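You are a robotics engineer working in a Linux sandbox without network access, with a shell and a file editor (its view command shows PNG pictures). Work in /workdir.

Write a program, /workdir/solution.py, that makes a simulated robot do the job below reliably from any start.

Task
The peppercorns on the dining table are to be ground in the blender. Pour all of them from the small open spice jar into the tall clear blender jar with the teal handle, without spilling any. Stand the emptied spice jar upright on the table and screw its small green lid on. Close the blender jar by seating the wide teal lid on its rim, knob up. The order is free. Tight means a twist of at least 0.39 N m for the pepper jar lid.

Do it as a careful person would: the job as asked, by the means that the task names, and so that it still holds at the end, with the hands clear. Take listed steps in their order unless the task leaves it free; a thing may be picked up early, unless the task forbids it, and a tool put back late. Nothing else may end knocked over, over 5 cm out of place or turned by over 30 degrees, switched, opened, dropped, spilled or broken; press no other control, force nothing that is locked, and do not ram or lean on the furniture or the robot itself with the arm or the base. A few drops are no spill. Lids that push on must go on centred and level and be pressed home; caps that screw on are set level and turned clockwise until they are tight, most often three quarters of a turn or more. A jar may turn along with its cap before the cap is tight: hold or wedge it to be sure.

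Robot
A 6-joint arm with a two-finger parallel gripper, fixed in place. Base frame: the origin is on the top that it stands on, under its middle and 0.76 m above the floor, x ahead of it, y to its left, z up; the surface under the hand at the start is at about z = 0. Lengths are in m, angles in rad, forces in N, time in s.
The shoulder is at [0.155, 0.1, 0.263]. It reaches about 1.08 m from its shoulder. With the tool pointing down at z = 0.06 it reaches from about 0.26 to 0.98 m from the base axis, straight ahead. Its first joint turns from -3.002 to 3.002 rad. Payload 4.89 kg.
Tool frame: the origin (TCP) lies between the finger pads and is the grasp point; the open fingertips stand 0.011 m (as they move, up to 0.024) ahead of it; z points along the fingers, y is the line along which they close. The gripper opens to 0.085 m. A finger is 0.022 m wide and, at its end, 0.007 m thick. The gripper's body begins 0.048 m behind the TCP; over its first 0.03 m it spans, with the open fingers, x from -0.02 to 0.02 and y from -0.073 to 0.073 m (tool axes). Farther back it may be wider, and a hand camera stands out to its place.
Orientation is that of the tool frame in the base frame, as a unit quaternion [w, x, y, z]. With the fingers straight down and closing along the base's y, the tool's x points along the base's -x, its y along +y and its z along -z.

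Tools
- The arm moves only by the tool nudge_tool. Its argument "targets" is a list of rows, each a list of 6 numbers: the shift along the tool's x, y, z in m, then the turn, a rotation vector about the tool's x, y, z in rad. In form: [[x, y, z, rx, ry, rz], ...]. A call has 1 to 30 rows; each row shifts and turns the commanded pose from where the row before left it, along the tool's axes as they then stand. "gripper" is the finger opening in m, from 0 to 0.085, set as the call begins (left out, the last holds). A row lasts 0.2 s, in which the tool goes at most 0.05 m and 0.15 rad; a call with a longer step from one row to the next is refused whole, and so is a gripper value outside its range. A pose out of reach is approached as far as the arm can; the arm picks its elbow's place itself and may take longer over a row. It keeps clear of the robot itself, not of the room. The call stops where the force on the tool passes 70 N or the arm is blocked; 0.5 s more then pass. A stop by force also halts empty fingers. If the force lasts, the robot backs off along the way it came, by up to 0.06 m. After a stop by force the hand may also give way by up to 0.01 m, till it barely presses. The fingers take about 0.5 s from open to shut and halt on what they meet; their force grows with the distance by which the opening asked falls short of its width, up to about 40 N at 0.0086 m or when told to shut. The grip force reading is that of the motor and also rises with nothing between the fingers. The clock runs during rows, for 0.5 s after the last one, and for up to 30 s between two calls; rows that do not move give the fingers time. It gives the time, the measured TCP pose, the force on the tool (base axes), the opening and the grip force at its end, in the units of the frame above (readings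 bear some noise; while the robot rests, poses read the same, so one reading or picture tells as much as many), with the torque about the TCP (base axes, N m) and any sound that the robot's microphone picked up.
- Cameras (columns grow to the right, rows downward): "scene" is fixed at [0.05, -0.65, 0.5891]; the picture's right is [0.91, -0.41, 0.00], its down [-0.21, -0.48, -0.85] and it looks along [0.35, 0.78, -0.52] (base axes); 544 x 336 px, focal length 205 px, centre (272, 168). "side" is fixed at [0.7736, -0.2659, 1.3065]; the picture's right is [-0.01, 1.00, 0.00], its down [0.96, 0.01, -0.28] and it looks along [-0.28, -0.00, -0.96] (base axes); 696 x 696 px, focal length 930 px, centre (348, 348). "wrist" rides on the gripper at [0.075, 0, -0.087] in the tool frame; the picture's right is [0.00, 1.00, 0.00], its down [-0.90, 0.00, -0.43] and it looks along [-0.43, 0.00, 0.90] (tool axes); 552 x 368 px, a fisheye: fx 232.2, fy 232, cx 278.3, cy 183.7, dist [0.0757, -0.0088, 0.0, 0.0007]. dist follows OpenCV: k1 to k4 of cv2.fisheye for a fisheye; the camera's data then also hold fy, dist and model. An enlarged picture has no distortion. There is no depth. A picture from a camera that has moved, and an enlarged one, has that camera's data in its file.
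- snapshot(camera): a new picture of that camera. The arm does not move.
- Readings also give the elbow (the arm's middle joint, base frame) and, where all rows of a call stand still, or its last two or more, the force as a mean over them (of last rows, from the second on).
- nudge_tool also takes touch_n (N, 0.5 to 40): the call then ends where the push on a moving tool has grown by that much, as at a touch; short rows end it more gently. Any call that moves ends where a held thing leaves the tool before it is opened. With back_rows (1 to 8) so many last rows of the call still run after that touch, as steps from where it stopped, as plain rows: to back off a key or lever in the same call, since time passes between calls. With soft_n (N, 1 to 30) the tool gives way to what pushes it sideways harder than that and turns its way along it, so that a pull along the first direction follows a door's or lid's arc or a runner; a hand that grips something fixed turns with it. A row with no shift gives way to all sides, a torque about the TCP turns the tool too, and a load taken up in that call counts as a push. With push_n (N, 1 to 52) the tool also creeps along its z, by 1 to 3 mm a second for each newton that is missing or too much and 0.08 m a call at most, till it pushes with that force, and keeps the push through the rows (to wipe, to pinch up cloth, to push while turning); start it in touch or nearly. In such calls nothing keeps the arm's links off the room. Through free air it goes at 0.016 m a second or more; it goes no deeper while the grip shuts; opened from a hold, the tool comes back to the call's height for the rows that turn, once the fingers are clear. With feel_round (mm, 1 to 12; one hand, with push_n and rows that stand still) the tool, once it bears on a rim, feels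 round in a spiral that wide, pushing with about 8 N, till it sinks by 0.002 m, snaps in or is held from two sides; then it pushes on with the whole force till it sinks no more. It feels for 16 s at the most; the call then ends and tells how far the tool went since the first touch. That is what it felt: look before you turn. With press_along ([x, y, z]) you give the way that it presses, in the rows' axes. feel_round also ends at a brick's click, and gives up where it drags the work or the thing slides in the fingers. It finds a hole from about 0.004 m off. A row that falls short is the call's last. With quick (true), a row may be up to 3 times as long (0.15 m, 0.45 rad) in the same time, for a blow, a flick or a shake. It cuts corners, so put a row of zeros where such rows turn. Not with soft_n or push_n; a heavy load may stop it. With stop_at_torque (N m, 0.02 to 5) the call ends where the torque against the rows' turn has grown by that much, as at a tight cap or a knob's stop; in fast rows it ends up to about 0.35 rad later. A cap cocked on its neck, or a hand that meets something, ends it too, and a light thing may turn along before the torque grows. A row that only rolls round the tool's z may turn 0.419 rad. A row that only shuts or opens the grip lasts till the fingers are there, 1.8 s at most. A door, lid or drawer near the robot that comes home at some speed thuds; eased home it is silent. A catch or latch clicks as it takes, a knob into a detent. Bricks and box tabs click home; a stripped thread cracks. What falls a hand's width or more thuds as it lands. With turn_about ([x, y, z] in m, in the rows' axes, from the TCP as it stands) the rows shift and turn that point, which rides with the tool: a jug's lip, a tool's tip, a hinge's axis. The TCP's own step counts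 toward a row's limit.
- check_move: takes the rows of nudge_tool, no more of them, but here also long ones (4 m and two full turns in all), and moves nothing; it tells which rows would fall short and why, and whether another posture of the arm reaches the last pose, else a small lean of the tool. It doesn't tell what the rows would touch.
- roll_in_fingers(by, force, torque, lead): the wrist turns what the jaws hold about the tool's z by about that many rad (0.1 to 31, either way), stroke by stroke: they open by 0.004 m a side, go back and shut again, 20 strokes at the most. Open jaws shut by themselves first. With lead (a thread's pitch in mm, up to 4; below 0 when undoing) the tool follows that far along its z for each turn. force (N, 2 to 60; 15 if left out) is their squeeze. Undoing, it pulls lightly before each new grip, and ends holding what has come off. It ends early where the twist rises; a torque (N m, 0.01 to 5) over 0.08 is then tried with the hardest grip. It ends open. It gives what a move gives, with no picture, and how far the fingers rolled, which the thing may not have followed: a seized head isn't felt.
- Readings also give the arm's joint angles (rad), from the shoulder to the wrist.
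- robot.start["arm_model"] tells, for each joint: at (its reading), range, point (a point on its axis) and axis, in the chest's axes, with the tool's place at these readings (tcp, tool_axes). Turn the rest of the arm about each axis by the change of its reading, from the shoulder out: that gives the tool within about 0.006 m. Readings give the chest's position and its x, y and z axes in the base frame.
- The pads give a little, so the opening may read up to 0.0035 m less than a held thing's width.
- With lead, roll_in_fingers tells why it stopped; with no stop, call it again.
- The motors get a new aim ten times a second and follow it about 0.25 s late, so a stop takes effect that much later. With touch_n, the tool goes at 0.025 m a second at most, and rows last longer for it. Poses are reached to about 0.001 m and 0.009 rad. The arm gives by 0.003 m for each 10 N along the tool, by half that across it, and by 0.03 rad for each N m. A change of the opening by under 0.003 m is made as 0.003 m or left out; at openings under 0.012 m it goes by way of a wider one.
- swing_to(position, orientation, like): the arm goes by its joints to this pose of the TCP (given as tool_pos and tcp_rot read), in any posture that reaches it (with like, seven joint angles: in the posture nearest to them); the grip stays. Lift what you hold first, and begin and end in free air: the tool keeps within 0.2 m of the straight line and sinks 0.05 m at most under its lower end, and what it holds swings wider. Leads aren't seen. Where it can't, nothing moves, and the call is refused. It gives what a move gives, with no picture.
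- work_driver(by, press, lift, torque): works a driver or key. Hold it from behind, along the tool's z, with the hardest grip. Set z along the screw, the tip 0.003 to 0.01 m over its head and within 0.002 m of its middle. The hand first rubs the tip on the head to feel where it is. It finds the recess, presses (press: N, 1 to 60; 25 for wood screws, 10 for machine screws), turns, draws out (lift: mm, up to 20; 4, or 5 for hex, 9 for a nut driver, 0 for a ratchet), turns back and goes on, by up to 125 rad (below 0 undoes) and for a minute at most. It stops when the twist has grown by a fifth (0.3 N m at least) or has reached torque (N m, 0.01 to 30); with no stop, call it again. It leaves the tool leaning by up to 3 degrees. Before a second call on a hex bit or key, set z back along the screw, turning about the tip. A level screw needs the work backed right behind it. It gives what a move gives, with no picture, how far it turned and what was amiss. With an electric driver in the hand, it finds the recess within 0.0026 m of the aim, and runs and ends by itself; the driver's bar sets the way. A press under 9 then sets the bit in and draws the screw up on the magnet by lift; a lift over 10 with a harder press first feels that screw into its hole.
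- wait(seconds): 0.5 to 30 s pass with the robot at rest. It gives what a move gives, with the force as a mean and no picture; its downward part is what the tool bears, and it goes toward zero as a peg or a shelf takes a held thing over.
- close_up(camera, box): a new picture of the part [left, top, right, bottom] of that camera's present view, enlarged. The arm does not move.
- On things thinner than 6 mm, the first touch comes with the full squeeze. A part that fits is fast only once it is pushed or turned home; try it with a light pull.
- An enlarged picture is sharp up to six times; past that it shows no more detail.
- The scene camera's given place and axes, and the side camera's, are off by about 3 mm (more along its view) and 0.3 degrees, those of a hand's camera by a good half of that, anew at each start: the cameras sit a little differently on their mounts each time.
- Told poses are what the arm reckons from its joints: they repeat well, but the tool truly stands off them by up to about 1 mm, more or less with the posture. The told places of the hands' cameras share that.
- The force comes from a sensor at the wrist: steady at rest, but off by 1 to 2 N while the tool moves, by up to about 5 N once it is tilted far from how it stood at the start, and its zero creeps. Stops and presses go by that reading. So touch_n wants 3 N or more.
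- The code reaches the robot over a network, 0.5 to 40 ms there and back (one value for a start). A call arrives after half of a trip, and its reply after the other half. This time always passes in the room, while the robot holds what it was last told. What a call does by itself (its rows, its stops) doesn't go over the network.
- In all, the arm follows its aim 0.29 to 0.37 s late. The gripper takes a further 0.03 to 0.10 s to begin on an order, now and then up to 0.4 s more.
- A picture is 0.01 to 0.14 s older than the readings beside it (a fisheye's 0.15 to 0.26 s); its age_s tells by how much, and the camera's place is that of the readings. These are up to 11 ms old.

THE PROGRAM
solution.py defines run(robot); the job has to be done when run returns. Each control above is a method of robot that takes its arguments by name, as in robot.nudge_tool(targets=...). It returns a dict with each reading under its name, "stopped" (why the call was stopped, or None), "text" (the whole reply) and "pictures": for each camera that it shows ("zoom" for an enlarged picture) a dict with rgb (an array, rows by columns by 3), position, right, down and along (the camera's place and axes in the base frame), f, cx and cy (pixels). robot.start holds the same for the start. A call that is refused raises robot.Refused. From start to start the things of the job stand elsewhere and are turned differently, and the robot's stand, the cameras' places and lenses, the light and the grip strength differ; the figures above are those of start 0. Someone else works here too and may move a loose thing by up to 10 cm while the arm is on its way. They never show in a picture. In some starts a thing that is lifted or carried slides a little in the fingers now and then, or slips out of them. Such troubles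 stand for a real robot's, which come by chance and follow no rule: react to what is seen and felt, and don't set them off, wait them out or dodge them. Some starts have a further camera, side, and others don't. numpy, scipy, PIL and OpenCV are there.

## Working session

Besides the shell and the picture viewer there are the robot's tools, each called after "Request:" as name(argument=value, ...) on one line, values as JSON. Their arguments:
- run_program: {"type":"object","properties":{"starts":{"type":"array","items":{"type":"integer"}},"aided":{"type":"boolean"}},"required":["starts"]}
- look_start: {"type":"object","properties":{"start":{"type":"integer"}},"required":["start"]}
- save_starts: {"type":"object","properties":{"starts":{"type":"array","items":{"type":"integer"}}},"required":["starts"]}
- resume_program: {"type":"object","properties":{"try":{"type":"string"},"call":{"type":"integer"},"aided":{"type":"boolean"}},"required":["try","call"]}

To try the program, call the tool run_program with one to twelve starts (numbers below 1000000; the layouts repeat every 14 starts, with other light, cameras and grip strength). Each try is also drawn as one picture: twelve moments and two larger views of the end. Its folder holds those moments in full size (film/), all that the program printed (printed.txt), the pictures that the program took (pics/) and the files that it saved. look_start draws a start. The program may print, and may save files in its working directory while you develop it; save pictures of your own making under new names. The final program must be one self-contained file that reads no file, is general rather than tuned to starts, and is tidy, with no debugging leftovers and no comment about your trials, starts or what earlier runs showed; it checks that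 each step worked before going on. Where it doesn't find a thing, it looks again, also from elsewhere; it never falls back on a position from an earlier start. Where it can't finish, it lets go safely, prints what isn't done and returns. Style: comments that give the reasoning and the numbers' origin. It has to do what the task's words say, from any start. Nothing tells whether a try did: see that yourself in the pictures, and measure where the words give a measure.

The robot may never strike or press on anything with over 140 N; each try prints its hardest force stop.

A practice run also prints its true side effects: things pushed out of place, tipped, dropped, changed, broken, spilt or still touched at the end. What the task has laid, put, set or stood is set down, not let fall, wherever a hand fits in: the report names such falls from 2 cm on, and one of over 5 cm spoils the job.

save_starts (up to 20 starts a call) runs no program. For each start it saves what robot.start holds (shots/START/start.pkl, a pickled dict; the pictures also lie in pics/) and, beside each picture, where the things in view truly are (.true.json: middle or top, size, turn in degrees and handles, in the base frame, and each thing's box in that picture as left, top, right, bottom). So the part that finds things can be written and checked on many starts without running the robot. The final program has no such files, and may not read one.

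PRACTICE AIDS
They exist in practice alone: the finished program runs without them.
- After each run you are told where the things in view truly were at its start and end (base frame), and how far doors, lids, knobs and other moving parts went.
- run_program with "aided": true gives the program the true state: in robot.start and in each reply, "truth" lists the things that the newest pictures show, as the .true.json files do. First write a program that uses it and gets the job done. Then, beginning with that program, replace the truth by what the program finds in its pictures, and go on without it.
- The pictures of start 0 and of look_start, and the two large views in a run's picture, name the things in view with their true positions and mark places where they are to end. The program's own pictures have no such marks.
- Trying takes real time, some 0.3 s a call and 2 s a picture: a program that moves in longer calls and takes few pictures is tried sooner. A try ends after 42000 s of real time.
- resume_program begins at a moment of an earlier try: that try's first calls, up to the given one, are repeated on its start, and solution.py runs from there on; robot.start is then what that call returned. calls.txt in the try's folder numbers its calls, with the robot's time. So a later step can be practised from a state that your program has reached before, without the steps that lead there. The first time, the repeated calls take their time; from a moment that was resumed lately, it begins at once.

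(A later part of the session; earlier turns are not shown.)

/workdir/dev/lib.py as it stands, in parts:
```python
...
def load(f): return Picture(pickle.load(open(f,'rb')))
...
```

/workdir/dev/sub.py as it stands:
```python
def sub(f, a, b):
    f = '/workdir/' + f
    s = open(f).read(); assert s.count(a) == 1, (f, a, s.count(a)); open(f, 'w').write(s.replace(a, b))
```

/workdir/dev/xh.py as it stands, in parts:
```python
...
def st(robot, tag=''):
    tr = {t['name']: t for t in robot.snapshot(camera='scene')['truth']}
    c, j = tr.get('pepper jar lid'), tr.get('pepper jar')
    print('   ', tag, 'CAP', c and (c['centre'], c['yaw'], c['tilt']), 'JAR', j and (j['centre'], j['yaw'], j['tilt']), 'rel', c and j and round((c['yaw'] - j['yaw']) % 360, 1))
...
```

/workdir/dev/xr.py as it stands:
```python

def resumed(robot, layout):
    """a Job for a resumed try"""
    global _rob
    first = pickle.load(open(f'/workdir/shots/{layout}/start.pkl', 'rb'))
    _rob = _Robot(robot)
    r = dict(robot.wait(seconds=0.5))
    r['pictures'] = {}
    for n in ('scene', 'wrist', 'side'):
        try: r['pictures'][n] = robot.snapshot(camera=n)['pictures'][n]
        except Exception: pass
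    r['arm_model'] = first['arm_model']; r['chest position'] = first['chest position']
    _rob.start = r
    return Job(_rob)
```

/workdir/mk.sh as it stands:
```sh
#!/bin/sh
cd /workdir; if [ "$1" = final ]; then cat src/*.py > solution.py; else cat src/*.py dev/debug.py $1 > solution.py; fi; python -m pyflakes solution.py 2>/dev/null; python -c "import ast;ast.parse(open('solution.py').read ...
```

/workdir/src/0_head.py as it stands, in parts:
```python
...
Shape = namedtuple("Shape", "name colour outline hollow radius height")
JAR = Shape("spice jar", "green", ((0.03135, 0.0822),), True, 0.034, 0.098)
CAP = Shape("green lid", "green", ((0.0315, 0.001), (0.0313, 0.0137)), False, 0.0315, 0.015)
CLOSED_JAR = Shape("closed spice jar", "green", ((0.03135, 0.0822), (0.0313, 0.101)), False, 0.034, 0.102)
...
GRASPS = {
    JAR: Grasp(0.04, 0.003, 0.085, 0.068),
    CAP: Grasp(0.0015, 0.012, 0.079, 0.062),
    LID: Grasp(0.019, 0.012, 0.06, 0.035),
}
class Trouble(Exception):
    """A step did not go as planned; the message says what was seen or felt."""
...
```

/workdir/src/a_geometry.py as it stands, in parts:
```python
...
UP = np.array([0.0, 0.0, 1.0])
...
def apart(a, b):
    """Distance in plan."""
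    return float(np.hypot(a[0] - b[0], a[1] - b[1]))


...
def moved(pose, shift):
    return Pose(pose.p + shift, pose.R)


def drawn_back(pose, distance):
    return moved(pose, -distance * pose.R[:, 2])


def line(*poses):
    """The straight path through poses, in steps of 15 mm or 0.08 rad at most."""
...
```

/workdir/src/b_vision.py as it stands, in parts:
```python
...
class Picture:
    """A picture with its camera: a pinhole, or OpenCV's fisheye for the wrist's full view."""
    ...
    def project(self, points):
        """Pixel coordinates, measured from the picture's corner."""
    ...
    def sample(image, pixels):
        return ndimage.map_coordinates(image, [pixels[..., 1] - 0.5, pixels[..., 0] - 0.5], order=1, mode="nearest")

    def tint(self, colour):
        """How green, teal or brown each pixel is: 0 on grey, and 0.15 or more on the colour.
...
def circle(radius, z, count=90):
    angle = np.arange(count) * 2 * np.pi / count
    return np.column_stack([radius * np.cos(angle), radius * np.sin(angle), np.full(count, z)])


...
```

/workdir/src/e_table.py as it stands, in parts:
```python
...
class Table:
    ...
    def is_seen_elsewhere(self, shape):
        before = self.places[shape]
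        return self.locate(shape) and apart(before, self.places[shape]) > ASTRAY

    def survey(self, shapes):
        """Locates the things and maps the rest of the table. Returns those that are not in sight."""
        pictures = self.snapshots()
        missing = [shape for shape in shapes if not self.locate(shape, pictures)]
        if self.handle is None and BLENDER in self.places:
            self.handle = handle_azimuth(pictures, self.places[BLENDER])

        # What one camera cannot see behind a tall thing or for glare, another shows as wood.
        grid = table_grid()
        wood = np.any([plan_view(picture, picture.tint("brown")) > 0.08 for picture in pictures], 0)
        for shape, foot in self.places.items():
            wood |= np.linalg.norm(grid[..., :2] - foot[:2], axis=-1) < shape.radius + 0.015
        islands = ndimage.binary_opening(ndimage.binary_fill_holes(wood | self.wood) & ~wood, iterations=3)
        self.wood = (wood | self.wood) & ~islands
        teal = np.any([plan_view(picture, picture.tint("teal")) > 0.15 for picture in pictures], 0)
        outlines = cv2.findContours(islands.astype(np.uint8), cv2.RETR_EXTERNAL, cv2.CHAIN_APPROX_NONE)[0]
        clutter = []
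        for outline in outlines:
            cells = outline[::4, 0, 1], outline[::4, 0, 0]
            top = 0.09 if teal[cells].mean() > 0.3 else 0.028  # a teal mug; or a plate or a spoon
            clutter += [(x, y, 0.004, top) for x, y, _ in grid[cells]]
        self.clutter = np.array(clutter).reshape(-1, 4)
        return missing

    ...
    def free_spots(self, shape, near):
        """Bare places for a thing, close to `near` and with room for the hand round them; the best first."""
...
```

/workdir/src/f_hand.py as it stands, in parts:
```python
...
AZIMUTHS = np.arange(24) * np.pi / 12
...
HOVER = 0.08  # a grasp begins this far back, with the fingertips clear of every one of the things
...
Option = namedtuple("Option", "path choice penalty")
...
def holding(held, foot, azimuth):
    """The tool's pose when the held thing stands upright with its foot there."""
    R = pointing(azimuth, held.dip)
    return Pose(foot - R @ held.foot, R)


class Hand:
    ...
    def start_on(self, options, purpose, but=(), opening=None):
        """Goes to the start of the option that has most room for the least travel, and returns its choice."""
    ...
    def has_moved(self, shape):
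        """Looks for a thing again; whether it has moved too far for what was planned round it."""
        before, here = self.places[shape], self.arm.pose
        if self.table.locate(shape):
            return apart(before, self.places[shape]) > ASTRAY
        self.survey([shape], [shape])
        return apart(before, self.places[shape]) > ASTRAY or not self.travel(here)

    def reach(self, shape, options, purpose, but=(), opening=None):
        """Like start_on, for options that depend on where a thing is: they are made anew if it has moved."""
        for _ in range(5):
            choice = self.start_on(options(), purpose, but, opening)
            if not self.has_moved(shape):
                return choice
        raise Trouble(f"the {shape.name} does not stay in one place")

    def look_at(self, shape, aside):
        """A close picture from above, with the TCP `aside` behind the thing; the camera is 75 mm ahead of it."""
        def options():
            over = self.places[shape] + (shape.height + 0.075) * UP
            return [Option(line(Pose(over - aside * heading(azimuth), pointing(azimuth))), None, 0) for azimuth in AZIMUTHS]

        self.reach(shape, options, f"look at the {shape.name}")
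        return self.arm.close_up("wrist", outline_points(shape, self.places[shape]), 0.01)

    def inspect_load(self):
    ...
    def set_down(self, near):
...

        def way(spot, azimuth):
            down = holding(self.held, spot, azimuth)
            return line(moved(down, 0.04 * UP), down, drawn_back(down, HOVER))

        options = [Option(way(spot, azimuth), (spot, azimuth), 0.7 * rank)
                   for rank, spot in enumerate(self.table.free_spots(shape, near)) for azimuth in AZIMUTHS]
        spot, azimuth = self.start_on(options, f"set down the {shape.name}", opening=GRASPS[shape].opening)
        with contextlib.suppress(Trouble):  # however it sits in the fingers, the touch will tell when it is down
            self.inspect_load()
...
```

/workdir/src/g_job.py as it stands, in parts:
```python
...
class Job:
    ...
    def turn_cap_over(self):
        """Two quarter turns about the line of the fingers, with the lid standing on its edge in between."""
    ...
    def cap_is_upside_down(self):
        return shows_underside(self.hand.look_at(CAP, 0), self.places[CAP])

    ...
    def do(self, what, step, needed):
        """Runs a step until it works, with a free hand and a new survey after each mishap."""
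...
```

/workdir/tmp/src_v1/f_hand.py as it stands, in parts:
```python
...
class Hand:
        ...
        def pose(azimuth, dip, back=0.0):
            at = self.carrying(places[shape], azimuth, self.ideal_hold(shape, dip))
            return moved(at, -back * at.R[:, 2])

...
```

```bash
cd /workdir && cat dev/sub.py dev/xh.py dev/x7.py; cat dev/chk.py | head -60; ls runs | tail -30; cp -r src /workdir/dev/src_022
```

```text
def sub(f, a, b):
    f = '/workdir/' + f
    s = open(f).read(); assert s.count(a) == 1, (f, a, s.count(a)); open(f, 'w').write(s.replace(a, b))
np.set_printoptions(precision=4, suppress=True, linewidth=200)
def st(robot, tag=''):
    tr = {t['name']: t for t in robot.snapshot(camera='scene')['truth']}
    c, j = tr.get('pepper jar lid'), tr.get('pepper jar')
    print('   ', tag, 'CAP', c and (c['centre'], c['yaw'], c['tilt']), 'JAR', j and (j['centre'], j['yaw'], j['tilt']), 'rel', c and j and round((c['yaw'] - j['yaw']) % 360, 1))
def show(arm, tag):
    r = arm.reading
    print(tag, 'p', np.round(arm.pose.p, 4), 'F', r['wrist_force'], 'T', r['ft_torque'], 'w', arm.opening, 'g', r['grasp_force'], (r['stopped'] or '')[:50])
def bare(robot):
    arm = Arm.__new__(Arm); arm.robot = robot; arm.reading = robot.wait(seconds=0.5); arm.settled = True
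    arm.cameras = {n: Picture(robot.snapshot(camera=n)['pictures'][n]) for n in ('scene', 'wrist')}; arm.first_pose = arm.pose
    return arm
def shot(arm, name, p, m=0.08, cam='scene'):
    cv2.imwrite(name + '.jpg', arm.close_up(cam, p + circle(0.01, 0), m).rgb[:, :, ::-1].astype(np.uint8))
def raw(arm, rows, tag, **k):
    arm.reading = arm.robot.nudge_tool(targets=np.asarray(rows, float).tolist(), **k); show(arm, tag)
def run(robot):
    job = resumed(robot, LAYOUT); arm = job.arm
    tr = {t['name']: t for t in robot.snapshot(camera='scene')['truth']}
    job.things = [LID, CLOSED_JAR, BLENDER]; job.poured = True
    job.places[CLOSED_JAR] = at_height(tr['pepper jar']['centre'], 0); job.home = job.places[CLOSED_JAR]
    job.places[BLENDER] = at_height(tr['blender jar rim']['top'], 0); job.table.handle = np.radians(tr['blender jar rim']['yaw'])
    un = job.unwedge
    def unwedge(wide):
        show(arm, 'turned'); st(robot); un(wide); show(arm, 'freed'); st(robot)
        raw(arm, [[0, 0, -0.012, 0, 0, 0]], 'lift'); st(robot)
    job.unwedge = unwedge
    for i in range(4):
        job.tighten()
import sys,re,numpy as np
# per run: taps and strokes, gaps, troubles
for d in sys.argv[1:]:
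    L=open(d+'/log.txt').read().split('\n')
    taps=[re.search(r"p \[.*?, .*?, (.*?)\]",l).group(1)[:5] for l in L if "'touch_n': 4" in l]
    strokes=[(re.search(r"stopped in row (\d+)",l) or [0,'-'])[1] for l in L if re.search(r"stop_at_torque': (np.float64\()?0\.[2-6]",l)]
    gaps=[(re.search(r'chose (\w+ ?\w* ?\w* ?\w*)',l).group(1).replace('the ',''),min(map(float,re.search(r'gap \[(.*)\]',l).group(1).split()))) for l in L if 'NOTE chose' in l and 'gap [' in l]
    tr=[l[13:70] for l in L if 'TROUBLE' in l]
    unw=sum("'gripper': 0.074" in l for l in L)
    print(d[5:], 'taps',' '.join(taps),'| strokes',strokes,'unwedge',unw,'| tight gaps',[(a,round(b*1000)) for a,b in gaps if b<0.012], '| reach' if any('out of reach' in l for l in L) else '', '| thud' if any('thud' in l for l in L) else '', L[-2][5:])
    for t in tr[:6]: print('      ',t)
016_start18
016_start26
017_start26
018_start28
018_start29
018_start30
018_start31
018_start32
018_start33
018_start34
018_start35
018_start36
018_start37
018_start38
018_start39
019_start38
020_start28
021_start28
022_start28
022_start38
022_start40
022_start41
022_start42
022_start43
022_start44
022_start45
022_start46
022_start47
022_start48
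022_start49
```

```bash
cd /workdir && cat > dev/fitstat.py <<'EOF'
import sys,re,numpy as np
rows=[]
for d in sys.argv[1:]:
    cam=None
    for l in open(d+'/log.txt'):
        m=re.match(r"(\d+) close_up \{'camera': '(\w+)'",l)
        if m: n,cam=int(m[1]),m[2]
        m=re.match(r"\s+FIT (.*) guess \[(.*?)\] -> \[(.*?)\] tilt (\S+) share (\S+)",l)
        if m:
            g=np.array(m[2].split(),float);f=np.array(m[3].split(),float)
            rows.append((d,n,cam,m[1],g,f,float(m[5])))
print(len(rows))
for cam in('wrist','scene','side'):
    r=[x for x in rows if x[2]==cam]
    print(cam,len(r),'accepted',sum(x[6]>=.45 for x in r))
    for x in r:
        if x[6]>=.45 and np.hypot(*(x[4]-x[5])[:2])>.012 and abs(x[4][2]-x[5][2])<.025: print('  ',x[0][-12:],x[1],x[3],x[4],np.round(x[5]-x[4],3),x[6])
EOF
python dev/fitstat.py runs/022* runs/021* 2>&1 | tail -50
```

```text
455
wrist 406 accepted 365
scene 47 accepted 45
side 2 accepted 0
```

```bash
cd /workdir && cat > /tmp/e.py <<'EOF'
import sys; sys.path.insert(0,'/workdir/dev')
from sub import sub
sub('src/e_table.py','''    def survey(self, shapes):
        """Locates the things and maps''','''    def is_disturbed(self, near, but):
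        """Whether a thing has been moved that may now be in the way of the hand at `near`."""
        before = dict(self.places)
        astray = [shape for shape, foot in before.items()  # it is moved by up to 0.1 m, and the hand spans as much
                  if shape != but and apart(foot, near) < shape.radius + 0.2 and self.is_seen_elsewhere(shape)]
        self.places.update({shape: before[shape] for shape in before.keys() - astray})  # a glance is less exact
        return bool(astray)

    def survey(self, shapes):
        """Locates the things and maps''')
sub('src/f_hand.py','''        """Like start_on, for options that depend on where a thing is: they are made anew if it has moved."""
        for _ in range(5):
            choice = self.start_on(options(), purpose, but, opening)
            if not self.has_moved(shape):
                return choice
        raise Trouble(f"the {shape.name} does not stay in one place")
''','''        """Like start_on, but the options are made anew if the thing, or one near it, has moved meanwhile."""
        for _ in range(5):
            choice = self.start_on(options(), purpose, but, opening)
            if not (shape in self.places and self.has_moved(shape) or self.table.is_disturbed(self.arm.pose.p, shape)):
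                return choice
        raise Trouble(f"the things do not stay in place long enough to {purpose}")
''')
sub('src/f_hand.py','''        def way(spot, azimuth):
            down = holding(self.held, spot, azimuth)
            return line(moved(down, 0.04 * UP), down, drawn_back(down, HOVER))

        options = [Option(way(spot, azimuth), (spot, azimuth), 0.7 * rank)
                   for rank, spot in enumerate(self.table.free_spots(shape, near)) for azimuth in AZIMUTHS]
        spot, azimuth = self.start_on(options, f"set down the {shape.name}", opening=GRASPS[shape].opening)
''','''        def options():
            for (rank, spot), azimuth in itertools.product(enumerate(self.table.free_spots(shape, near)), AZIMUTHS):
                down = holding(self.held, spot, azimuth)
                yield Option(line(moved(down, 0.04 * UP), down, drawn_back(down, HOVER)), (spot, azimuth), 0.7 * rank)

        spot, azimuth = self.reach(shape, options, f"set down the {shape.name}", opening=GRASPS[shape].opening)
''')
EOF
python /tmp/e.py && ./mk.sh && grep -n "chose\|TROUBLE" runs/022_start41/log.txt | cut -c1-150; ls /workdir; ls -d /workdir/tries/* 2>/dev/null | tail -5
```

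```text
1302 solution.py
14:NOTE chose take the spice jar (np.float64(1.832595714594046), np.float64(0.5235987755982988)) gap [0.0304 0.0636 0.4208]
32:NOTE chose pour (np.float64(2.356194490192345), -1) gap [0.0882 0.0086 0.0232]
52:NOTE chose set down the spice jar (array([ 0.356, -0.377,  0.   ]), np.float64(1.832595714594046)) gap [0.0305 0.025  0.4172]
61:NOTE chose look at the spice jar None gap 
68:NOTE chose look at the green lid None gap 
76:NOTE chose take the green lid (np.float64(2.0943951023931953), 1.5707963267948966) gap [0.0446 0.041  0.5253]
94:NOTE chose put on the green lid 2.0943951023931953 gap [0.0326 0.1098 0.0743]
108:NOTE chose tighten the green lid (np.float64(2.0943951023931953), 3.0) gap [0.0345 0.0729 0.0688]
135:NOTE chose look at the blender jar None gap 
142:NOTE chose take the teal lid (np.float64(2.8797932657906435), np.float64(0.9599310885968813)) gap [0.0255 0.0401 0.1686]
160:NOTE chose put on the teal lid 3.926990816987241 gap [0.1073 0.02   0.2548]
dev
mk.sh
pics
runs
shots
solution.py
src
start0
tmp
```

```bash
cd /workdir && cat > /tmp/e.py <<'EOF'
import sys; sys.path.insert(0,'/workdir/dev')
from sub import sub
sub('src/f_hand.py','''            if not (shape in self.places and self.has_moved(shape) or self.table.is_disturbed(self.arm.pose.p, shape)):
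                return choice
''','''            astray = shape in self.places and self.has_moved(shape)  # a thing in the hand has no place
            if not astray and not self.table.is_disturbed(self.arm.pose.p, shape):
                return choice
''')
EOF
python /tmp/e.py
sed -n 50,70p runs/022_start41/log.txt | cut -c1-200; sed -n 40,56p runs/022_start41/calls.txt | cut -c1-160; ls shots
cat > dev/x8.py <<'EOF'
def run(robot):
    job = resumed(robot, LAYOUT); job.poured = True
    try:
        job.hand.survey(job.things, job.things); job.home = job.places[JAR]
        print('upside down', job.cap_is_upside_down())
        job.turn_cap_over()
        st(robot, 'flipped')
        job.do("screwing the spice jar shut", job.close_jar, [CAP, JAR, CLOSED_JAR])
        st(robot, 'end')
    except Exception:
        print(traceback.format_exc()[-900:])
EOF
echo "LAYOUT = 13" > dev/xl.py; ./mk.sh "dev/xr.py dev/xh.py dev/x8.py dev/xl.py"
```

```text
35 t=42.1 nudge_tool {'n': 22} p [0.3869, -0.0224, 0.3006] F [-0.7, -3.7, 0.0] T [0.1, -0.06, -0.32] w 0.066 q [-0.62  0.2   0.    1.83  0.98  1.42  0.07]  joints allow a turn about the tool's z of=[2
36 t=46.3 nudge_tool {'n': 16} p [0.3607, -0.38, 0.0972] F [-0.3, -2.4, 0.0] T [0.02, -0.02, -0.07] w 0.066 q [-1.22  0.83  0.    1.42  1.2   1.5   0.04]  joints allow a turn about the tool's z of=[2.
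NOTE chose set down the spice jar (array([ 0.356, -0.377,  0.   ]), np.float64(1.832595714594046)) gap [0.0305 0.025  0.4172]
37 t=47.3 wait {'seconds': 0.5} p [0.3606, -0.3797, 0.0974] F [-0.6, -2.4, 0.1] T [0.01, -0.05, -0.11] w 0.066 q [-1.22  0.83  0.    1.42  1.2   1.5   0.04] 
38 close_up {'camera': 'wrist', 'box': [149, 104, 394, 350]}
   FIT spice jar guess [ 0.3574 -0.3771  0.0401] -> [ 0.3574 -0.3775  0.0398] tilt 0.5 share 1.00
39 t=48.5 nudge_tool {'n': 2} p [0.3595, -0.3793, 0.0779] F [-0.4, -2.5, 0.2] T [0.02, -0.04, -0.08] w 0.066 q [-1.22  0.86  0.    1.42  1.23  1.5   0.05]  joints allow a turn about the tool's z of=[2
40 t=51.5 nudge_tool {'touch_n': 4, 'n': 21} p [0.3592, -0.3802, 0.058] F [-0.5, -3.0, 1.5] T [-0.01, -0.08, -0.11] w 0.066 q [-1.22  0.89  0.    1.42  1.26  1.5   0.05] stopped in row 13: the force o
41 t=53.0 nudge_tool {'gripper': 0.085, 'n': 3} p [0.3592, -0.3802, 0.058] F [-0.6, -2.6, 0.7] T [-0.02, -0.05, -0.1] w 0.0851 q [-1.22  0.89  0.    1.42  1.26  1.5   0.05]  joints allow a turn about 
42 t=54.7 nudge_tool {'n': 5} p [0.3772, -0.4474, 0.0976] F [-0.7, -2.7, 0.2] T [0.06, -0.05, -0.13] w 0.0851 q [-1.23  0.97  0.    1.14  1.06  1.5   0.04]  joints allow a turn about the tool's z of=[
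43 t=57.0 nudge_tool {'n': 8} p [0.3754, -0.4504, 0.1728] F [-0.3, 0.0, -0.4] T [-0.03, -0.04, -0.01] w 0.0851 q [-1.21  0.32  0.    1.94  2.26  1.57  0.11]  joints allow a turn about the tool's z of=
NOTE chose look at the spice jar None gap 
44 t=58.0 wait {'seconds': 0.5} p [0.3755, -0.4504, 0.1727] F [-0.2, -0.3, -0.2] T [0.01, -0.02, -0.01] w 0.0851 q [-1.21  0.32  0.    1.94  2.25  1.57  0.11] 
45 close_up {'camera': 'wrist', 'box': [210, 11, 345, 146]}
   FIT spice jar guess [ 0.356 -0.377  0.   ] -> [ 0.3561 -0.3774 -0.0013] tilt 0.0 share 1.00
46 close_up {'camera': 'wrist', 'box': [220, 22, 334, 136]}
NOTE pepper False
47 t=59.6 nudge_tool {'n': 4} p [0.4834, -0.5111, 0.0902] F [-0.8, 0.3, 0.4] T [-0.08, -0.11, 0.01] w 0.0851 q [-1.08  0.66  0.    1.65  2.32  1.57  0.22]  joints allow a turn about the tool's z of=[2
NOTE chose look at the green lid None gap 
48 t=60.6 wait {'seconds': 0.5} p [0.4839, -0.5115, 0.0904] F [-0.4, -0.2, -0.1] T [-0.01, -0.05, 0.0] w 0.0851 q [-1.08  0.66  0.    1.65  2.32  1.57  0.22] 
49 close_up {'camera': 'wrist', 'box': [213, 111, 342, 239]}
40 51.5 s nudge_tool
41 53.0 s nudge_tool
42 54.7 s nudge_tool
43 57.0 s nudge_tool
44 58.0 s wait
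45 58.0 s close_up
46 58.1 s close_up
47 59.6 s nudge_tool
48 60.6 s wait
49 60.7 s close_up
50 60.8 s close_up
51 62.3 s nudge_tool
52 63.4 s nudge_tool
53 64.5 s wait
54 64.5 s close_up
55 66.8 s nudge_tool
56 67.8 s wait
0
1
10
11
12
13
2
3
4
5
6
7
8
9
1345 solution.py
```

Request:
resume_program(try="022_start41", call=44, aided=true)

```text
start 41: the program ran to its end; ended at 60 s after 12 calls; force stops 0; side effects: none; picture: runs/023_start41/film.png
truly, at the start (base frame, m): pepper jar middle [0.356, -0.374, 0.049], turned -57.0 degrees; blender jar middle [0.333, -0.049, 0.095], turned 164.0 degrees; dining table top [0.304, -0.332, 0.0], turned 135.0 degrees; blender lid middle [0.17, -0.288, 0.022], turned 65.0 degrees; blender jar rim top [0.357, -0.056, 0.19], turned 164.0 degrees
truly, at the end (base frame, m): pepper jar middle [0.358, -0.378, 0.049], turned -57.0 degrees; blender jar middle [0.333, -0.049, 0.095], turned 164.0 degrees; dining table top [0.304, -0.332, 0.0], turned 135.0 degrees; blender lid middle [0.17, -0.288, 0.022], turned 65.0 degrees; blender jar rim top [0.357, -0.056, 0.19], turned 164.0 degrees; pepper jar lid middle [0.481, -0.509, 0.008], turned 135.0 degrees; slice of bread middle [0.623, -0.311, 0.022]; slice of bread middle [0.624, -0.311, 0.01]; melamine plate middle [0.623, -0.312, 0.012], turned 135.0 degrees; mug middle [0.76, -0.494, 0.043], turned 175.0 degrees
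Traceback (most recent call last):
  File "solution.py", line 1338, in run
    print('upside down', job.cap_is_upside_down())
                         ~~~~~~~~~~~~~~~~~~~~~~^^
  File "solution.py", line 1088, in cap_is_upside_down
    return shows_underside(self.hand.look_at(CAP, 0), self.places[CAP])
                           ~~~~~~~~~~~~~~~~~^^^^^^^^
  File "solution.py", line 808, in look_at
    self.reach(shape, options, f"look at the {shape.name}")
    ~~~~~~~~~~^^^^^^^^^^^^^^^^^^^^^^^^^^^^^^^^^^^^^^^^^^^^^
  File "solution.py", line 796, in reach
    choice = self.start_on(options(), purpose, but, opening)
  File "solution.py", line 1290, in _so
    c = _start_on(self, options, purpose, but, opening)
  File "solution.py", line 767, in start_on
    raise NoRoom(f"there is no room to {purpose}")
<run_path>.NoRoom: there is no room to look at the green lid
```

```bash
cd /workdir && cut -c1-220 runs/023_start41/log.txt | head -50; ls runs/023_start41 runs/023_start41/pics
```

```text
1 snapshot {'camera': 'wrist'}
   TRUTH [('pepper jar', [0.358, -0.378, 0.049], 0), ('blender jar', [0.333, -0.049, 0.095], 0), ('blender lid', [0.17, -0.288, 0.022], 0), ('blender jar rim', [0.357, -0.056, 0.19], None), ('pepper jar lid', [0.481, -0.
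2 snapshot {'camera': 'scene'}
   TRUTH [('pepper jar', [0.358, -0.378, 0.049], 0), ('blender jar', [0.333, -0.049, 0.095], 0), ('blender lid', [0.17, -0.288, 0.022], 0), ('blender jar rim', [0.357, -0.056, 0.19], None), ('pepper jar lid', [0.481, -0.
3 snapshot {'camera': 'side'}
   TRUTH [('pepper jar', [0.358, -0.378, 0.049], 0), ('blender jar', [0.333, -0.049, 0.095], 0), ('blender lid', [0.17, -0.288, 0.022], 0), ('blender jar rim', [0.357, -0.056, 0.19], None), ('pepper jar lid', [0.481, -0.
4 close_up {'camera': 'scene', 'box': [293, 206, 338, 251]}
   TRUTH [('pepper jar', [0.358, -0.378, 0.049], 0), ('blender jar', [0.333, -0.049, 0.095], 0), ('blender lid', [0.17, -0.288, 0.022], 0), ('blender jar rim', [0.357, -0.056, 0.19], None), ('pepper jar lid', [0.481, -0.
   FIT teal lid guess [ 0.173 -0.287  0.   ] -> [ 0.1732 -0.2894  0.0011] tilt 0.0 share 0.99
5 close_up {'camera': 'wrist', 'box': [306, 170, 385, 250]}
   TRUTH [('pepper jar', [0.358, -0.378, 0.049], 0), ('blender jar', [0.333, -0.049, 0.095], 0), ('blender lid', [0.17, -0.288, 0.022], 0), ('blender jar rim', [0.357, -0.056, 0.19], None), ('pepper jar lid', [0.481, -0.
   FIT green lid guess [ 0.482 -0.509  0.   ] -> [ 0.4787 -0.509  -0.0002] tilt 0.0 share 0.86
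6 close_up {'camera': 'wrist', 'box': [211, 10, 346, 145]}
   TRUTH [('pepper jar', [0.358, -0.378, 0.049], 0), ('blender jar', [0.333, -0.049, 0.095], 0), ('blender lid', [0.17, -0.288, 0.022], 0), ('blender jar rim', [0.357, -0.056, 0.19], None), ('pepper jar lid', [0.481, -0.
   FIT spice jar guess [ 0.356 -0.377  0.   ] -> [ 0.3559 -0.3777 -0.0012] tilt 0.0 share 1.00
7 close_up {'camera': 'wrist', 'box': [198, 154, 320, 276]}
   TRUTH [('pepper jar', [0.358, -0.378, 0.049], 0), ('blender jar', [0.333, -0.049, 0.095], 0), ('blender lid', [0.17, -0.288, 0.022], 0), ('blender jar rim', [0.357, -0.056, 0.19], None), ('pepper jar lid', [0.481, -0.
   FIT blender jar guess [ 0.374 -0.542  0.   ] -> [ 0.374 -0.542  0.   ] tilt 0.0 share 0.00
8 close_up {'camera': 'side', 'box': [210, 285, 290, 365]}
   TRUTH [('pepper jar', [0.358, -0.378, 0.049], 0), ('blender jar', [0.333, -0.049, 0.095], 0), ('blender lid', [0.17, -0.288, 0.022], 0), ('blender jar rim', [0.357, -0.056, 0.19], None), ('pepper jar lid', [0.481, -0.
   FIT blender jar guess [ 0.374 -0.542  0.   ] -> [ 0.3724 -0.5423 -0.0016] tilt 0.0 share 0.53
NOTE TROUBLE there is no room to look at the green lid
runs/023_start41:
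calls.txt
f004.jpg
f004.pkl
f005.jpg
f005.pkl
f006.jpg
f006.pkl
f007.jpg
f007.pkl
f008.jpg
f008.pkl
film
film.png
log.txt
pics
printed.txt
solution.py

runs/023_start41/pics:
056_scene.json
056_scene.png
057_wrist.json
057_wrist.png
058_side.json
058_side.png
059_wrist.json
059_wrist.png
060_scene.json
060_scene.png
061_side.json
061_side.png
062_zoom.json
062_zoom.png
063_zoom.json
063_zoom.png
064_zoom.json
064_zoom.png
065_zoom.json
065_zoom.png
066_zoom.json
066_zoom.png
```

```bash
cd /workdir && python - <<'EOF'
import cv2, numpy as np
d='runs/023_start41/'
ims=[cv2.imread(d+'pics/060_scene.png'),cv2.imread(d+'pics/061_side.png'),cv2.imread(d+'f008.jpg'),cv2.imread(d+'pics/059_wrist.png')]
ims=[cv2.resize(i,(int(i.shape[1]*480/i.shape[0]),480)) for i in ims]
a=np.hstack(ims[:2]);b=np.hstack(ims[2:]);w=max(a.shape[1],b.shape[1])
pad=lambda x:np.pad(x,((0,0),(0,w-x.shape[1]),(0,0)))
cv2.imwrite('tmp/v.png',np.vstack([pad(a),pad(b)]))
EOF
```

```text
(no output)
```

View /workdir/tmp/v.png

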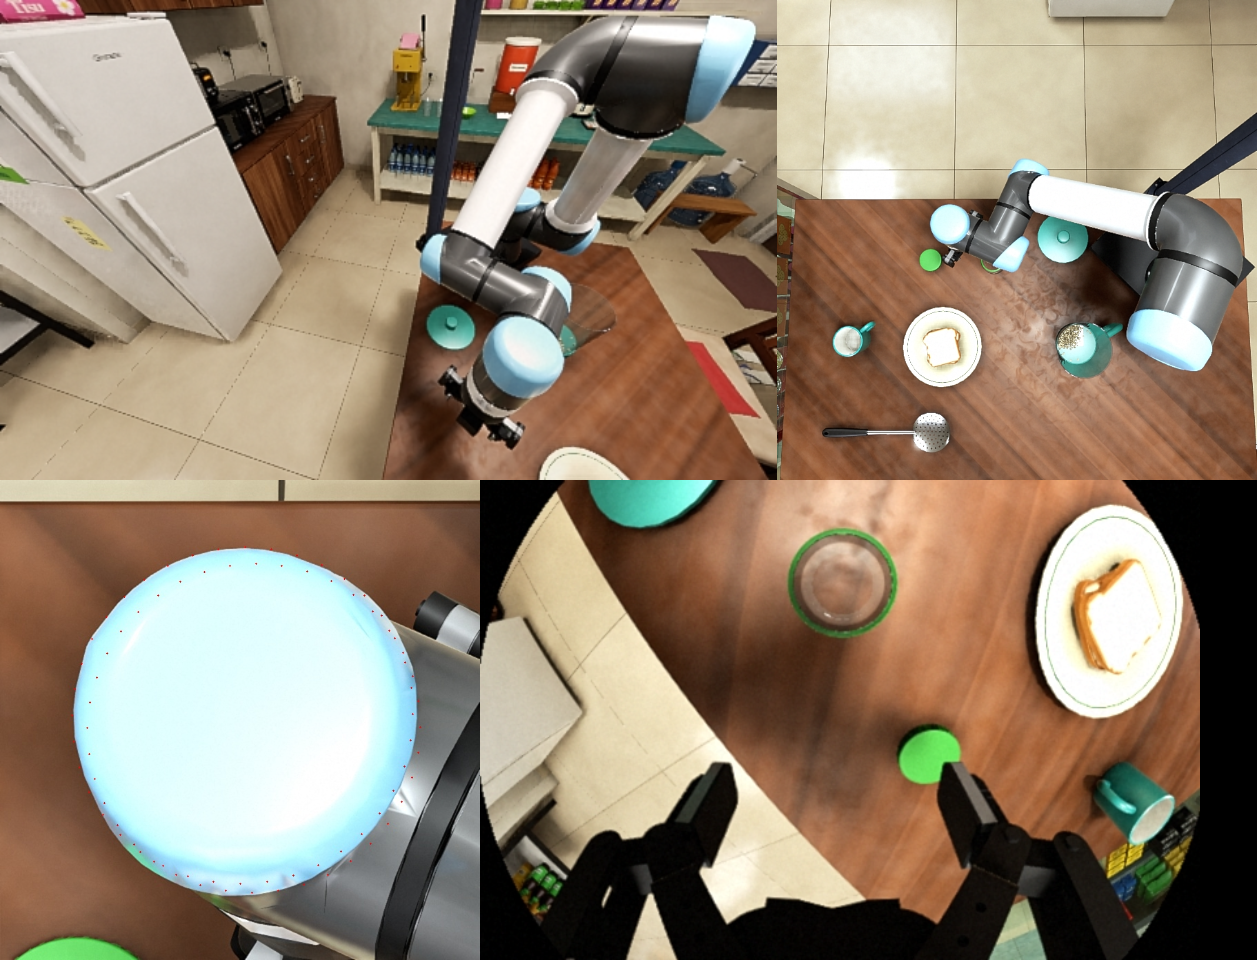

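```bash
cd /workdir && cat dev/lib.py | head -40; cat dev/refit.py; cat > dev/hue.py <<'EOF'
import glob,cv2,numpy as np
import matplotlib; matplotlib.use('Agg')
EOF
python dev/hue.py 2>&1 | tail -1
cat > dev/hue.py <<'EOF'
import glob,cv2,numpy as np
fs=sorted(glob.glob('runs/022*/pics/000_s*.png')+glob.glob('runs/018*/pics/000_s*.png'))
for f in fs:
    im=cv2.GaussianBlur(cv2.imread(f).astype(np.float32),(0,0),.7); b,g,r=cv2.split(im)
    t=np.minimum((g-r)/(g+r+30),1.5*(b-r)/(b+r+30))
    m=cv2.erode((t>0.08).astype(np.uint8),np.ones((3,3)))>0
    h=((b-g)/(np.maximum(g,b)-r+1e-3))[m]
    H=np.histogram(h,np.arange(-.5,.81,.1))[0]
    print(f[5:].replace('pics/000_',''),H)
EOF
python dev/hue.py | head -50
```

```text
import glob,pickle,sys
src=''.join(open(f).read() for f in sorted(glob.glob('/workdir/src/*.py')))
exec(compile(src,'src','exec'),globals())
np.set_printoptions(precision=4,suppress=True,linewidth=200)
def load(f): return Picture(pickle.load(open(f,'rb')))
def truth(d): return pickle.load(open(d+'/truth.pkl','rb'))
from lib import *
import json,re,os,time
names={'spice jar':'pepper jar','green lid':'pepper jar lid','blender jar':'blender jar rim','teal lid':'blender lid'}
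want=sys.argv[1]
for d in sys.argv[2:]:
    s=int(d.split('start')[1])%14
    tr={}
    for f in glob.glob(f'/workdir/shots/{s}/pics/*.true.json')+glob.glob(f'/workdir/shots/{s}/*.true.json'):
        j=json.load(open(f)); j=j if isinstance(j,list) else j.get('things',j)
        for t in j: tr[t['name']]=t
    out=[]
    for f in sorted(glob.glob(d+'/f*.pkl'))[:int(os.environ.get('N',60))]:
        pic,sh,pt,a,k=pickle.load(open(f,'rb')); sh=Shape(*sh)
        if sh.name!=want: continue
        P=Picture(pic); fit=fit_outline(P,sh,pt,*a,**k)
        ref=pt
        if abs(pt[2])<1e-6 and sh==BLENDER: ref=np.array(tr['blender jar rim']['top'])*[1,1,0]
        cam='w' if np.linalg.norm(P.position-[0.05,-0.65,0.59])>0.25 else 's'
        if P.position[2]>1: cam='S'
        out.append('%s%s %.2f(%d,%d,%d)%s'%(f[-7:-4],cam,fit.share,*np.round((fit.point-ref)*1000),' t%.1f'%np.degrees(np.arccos(min(1,fit.R[2,2]))) if k else ''))
    print(d[-7:],' | '.join(out[:14]))
ModuleNotFoundError: No module named 'matplotlib'
018_start28/scene.png [  38  163 1653 4205  274   14   20  131 3444  102  501  197   11]
018_start28/side.png [ 205  379  640 5800  875    0   58  889 5975  754   37    0    0]
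018_start29/scene.png [   2   48  513 1142  169  230 1118 1025 4449  535    8   69   16]
018_start29/side.png [  36  129  370 5070  927    7  136 1859 8353  268    0    0    0]
018_start30/scene.png [  26  294 1684 2010   46   41   43  387  860   76   48  191    5]
018_start30/side.png [  89  401 4809  291    5   44  364 3602 1000    0    0    0    0]
018_start31/scene.png [   1   30  799  678 1112   70   66  206 1251    7   23  164    3]
018_start31/side.png [  32  404 1260 2979 3541  200  529 2355 4334    2    0    0    0]
018_start32/scene.png [  32   16  566 1928 1319   10    1   99 1199  737    5    0    0]
018_start32/side.png [  30  128  250 1327 3089    2   17  302 4674 1840    0    0    0]
018_start33/scene.png [   7  201 1660 1829  482    6   23  453  632   61   75  287    8]
018_start33/side.png [ 246  506  874 3814  480  460  655 2591 3991   47    0    0    0]
018_start34/scene.png [  38  417 1702 1762   93    0   37 1749 3967   29    6  335   30]
018_start34/side.png [ 279  565 1346 7894 4077  226  235  471 5149  121    0    0    0]
018_start35/scene.png [ 161  653 1597 1991 1207   23    5   45  511   57  788  190   21]
018_start35/side.png [ 403  601 1716 4088   26    0   31 6361 3068   11    0    0    0]
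018_start36/scene.png [   4  107  611 2129 2334  807   37   60 1058  562    0    0    0]
018_start36/side.png [  33  146  270 1747 3794   73  111  564 6652 1923   11    0    0]
018_start37/scene.png [ 134  458 1194 1738   21   18   39  523  353   39   75   25    0]
018_start37/side.png [ 137  388 1049 4798   81  656 1224 3862 1144   22    0    0    0]
018_start38/scene.png [  40  208 1119 2041  612    5    4   85  643   46   23   72    0]
018_start38/side.png [   39    36    82  4048  5092   368   683  7877 12632  2453     0     0
     0]
018_start39/scene.png [  11  112 1529 2064  245    0    0   77  101  128   97  326    7]
018_start39/side.png [  55  432 1173 4236  656  584  805 2837 3760  218    0    0    0]
022_start28/scene.png [  38  163 1653 4205  274   14   20  131 3444  102  501  197   11]
022_start28/side.png [ 205  379  639 5801  875    0   58  889 5975  754   37    0    0]
022_start38/scene.png [  40  208 1119 2041  612    5    4   85  643   46   23   72    0]
022_start38/side.png [   39    36    82  4048  5092   368   683  7877 12632  2453     0     0
     0]
022_start40/scene.png [ 486  943 1592 1237   28    9    5  161  452   52  192   73    4]
022_start40/side.png [  83  292  480 2455 1049  426  326 1043 5290    0    0    0    0]
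022_start41/scene.png [ 181  798 1254  590    0    0    9 1204 1306   51   48  175    0]
022_start41/side.png [ 217  386  838 1215 4218 1713  678  954 7732  141    0    0    0]
022_start42/scene.png [  44  127  909 3651  994   16   21  245  660   91   29    0    0]
022_start42/side.png [  38  211  202  751 2216   82  123  341 2389  482   15    4    0]
022_start43/scene.png [   6   34   95  188 1194  675   60  608 3431 3576  237   64   20]
022_start43/side.png [   1   70  138  364 4172  984  277  590 3899 1650    0    0    0]
022_start44/scene.png [  36  152  858 2614 2108   56   35  108  625   97  630  155    2]
022_start44/side.png [ 395  610 1830 5757  103    0   97 4940 2822    8    0    0    0]
022_start45/scene.png [   4  172  618 1501  806   10    4   58  237  141  220  137   25]
022_start45/side.png [  273   621  1218  2308 11958   182     7   193  3702   901   186     0
     0]
022_start46/scene.png [ 128  552 1616 1880   43   26   42  647  552   76  111   35    0]
022_start46/side.png [  68  120  652 4278  507    0   47 2733 6035 1086    0    0    0]
022_start47/scene.png [ 135 1454 2518 1190   69   20   14  612 2870  147  555   38    0]
022_start47/side.png [  14   36  220 1973  895  490  159  274  661   68    0    0    0]
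022_start48/scene.png [ 162  992 3578 1595   41    5    0   36  791    8   13   74    0]
022_start48/side.png [ 217  493 1252 9402  392   92  307 1605 2361  529    2    0    0]
022_start49/scene.png [  77  376 1962 2532   44    2    3  151  489   60  111   53    0]
```

```bash
cd /workdir/dev && cat > face.py <<'EOF'
from lib import *
import re
out={}
for d in sys.argv[1:]:
    cam={}
    for l in open(d+'/log.txt'):
        m=re.match(r"(\d+) close_up \{'camera': '(\w+)'",l)
        if m: n,c=int(m[1]),m[2]
        m=re.match(r"\s+FIT (.*) guess \[(.*?)\] -> \[(.*?)\] tilt (\S+) share (\S+)",l)
        if m and m[1] in('teal lid','blender jar') and float(m[5])>=.45:
            try: pic,sh,pt,a,k=pickle.load(open(f'{d}/f{n:03d}.pkl','rb'))
            except Exception: continue
            if k: continue
            sh=Shape(*sh);P=Picture(pic);foot=np.array(m[3].split(),float)
            r,z=sh.outline[-1]
            px=P.project(foot+circle(r-0.005,z))
            t=P.sample(P.tint('teal'),px)
            R,G,B=(P.sample(P.rgb[...,i],px) for i in range(3))
            out.setdefault((m[1],c),[]).append((round(float(np.percentile(t,75)),2),round(float(np.median(((B-G)/(np.maximum(G,B)-R+1e-3))[t>np.median(t)])),2),d[-11:],n))
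for k,v in out.items():
    print(k,len(v),'tint lowest',sorted(v)[:4],'\n    hue highest',sorted(v,key=lambda e:-e[1])[:4])
EOF
python face.py ../runs/018* ../runs/022* ../runs/023*
```

```text
('teal lid', 'scene') 9 tint lowest [(0.29, -0.06, '018_start36', 4), (0.33, -0.14, '018_start30', 4), (0.33, -0.1, '022_start42', 4), (0.34, -0.14, '022_start47', 4)] 
    hue highest [(0.29, -0.06, '018_start36', 4), (0.33, -0.1, '022_start42', 4), (0.33, -0.14, '018_start30', 4), (0.34, -0.14, '022_start47', 4)]
('blender jar', 'wrist') 60 tint lowest [(0.01, -0.8, '018_start30', 75), (0.1, -0.19, '018_start38', 144), (0.11, -0.2, '018_start38', 119), (0.12, -0.24, '022_start48', 24)] 
    hue highest [(0.19, -0.02, '018_start28', 667), (0.19, -0.02, '018_start28', 2670), (0.18, -0.03, '018_start28', 125), (0.19, -0.03, '018_start28', 1245)]
('blender jar', 'scene') 62 tint lowest [(0.03, -0.78, '022_start41', 119), (0.07, -0.53, '022_start49', 159), (0.08, -0.5, '022_start46', 128), (0.08, -0.46, '022_start44', 119)] 
    hue highest [(0.13, 0.0, '022_start43', 124), (0.2, -0.03, '022_start43', 25), (0.21, -0.03, '022_start43', 31), (0.26, -0.07, '018_start36', 25)]
('teal lid', 'wrist') 146 tint lowest [(0.24, -0.13, '022_start44', 4), (0.26, -0.15, '018_start37', 4), (0.26, -0.13, '022_start46', 4), (0.28, -0.16, '022_start45', 4)] 
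    hue highest [(0.36, -0.01, '018_start28', 3213), (0.41, -0.07, '018_start28', 206), (0.41, -0.07, '018_start28', 651), (0.41, -0.07, '018_start28', 1406)]
('blender jar', 'side') 2 tint lowest [(0.09, -0.14, '018_start39', 32), (0.15, 0.09, '023_start41', 8)] 
    hue highest [(0.15, 0.09, '023_start41', 8), (0.09, -0.14, '018_start39', 32)]
```

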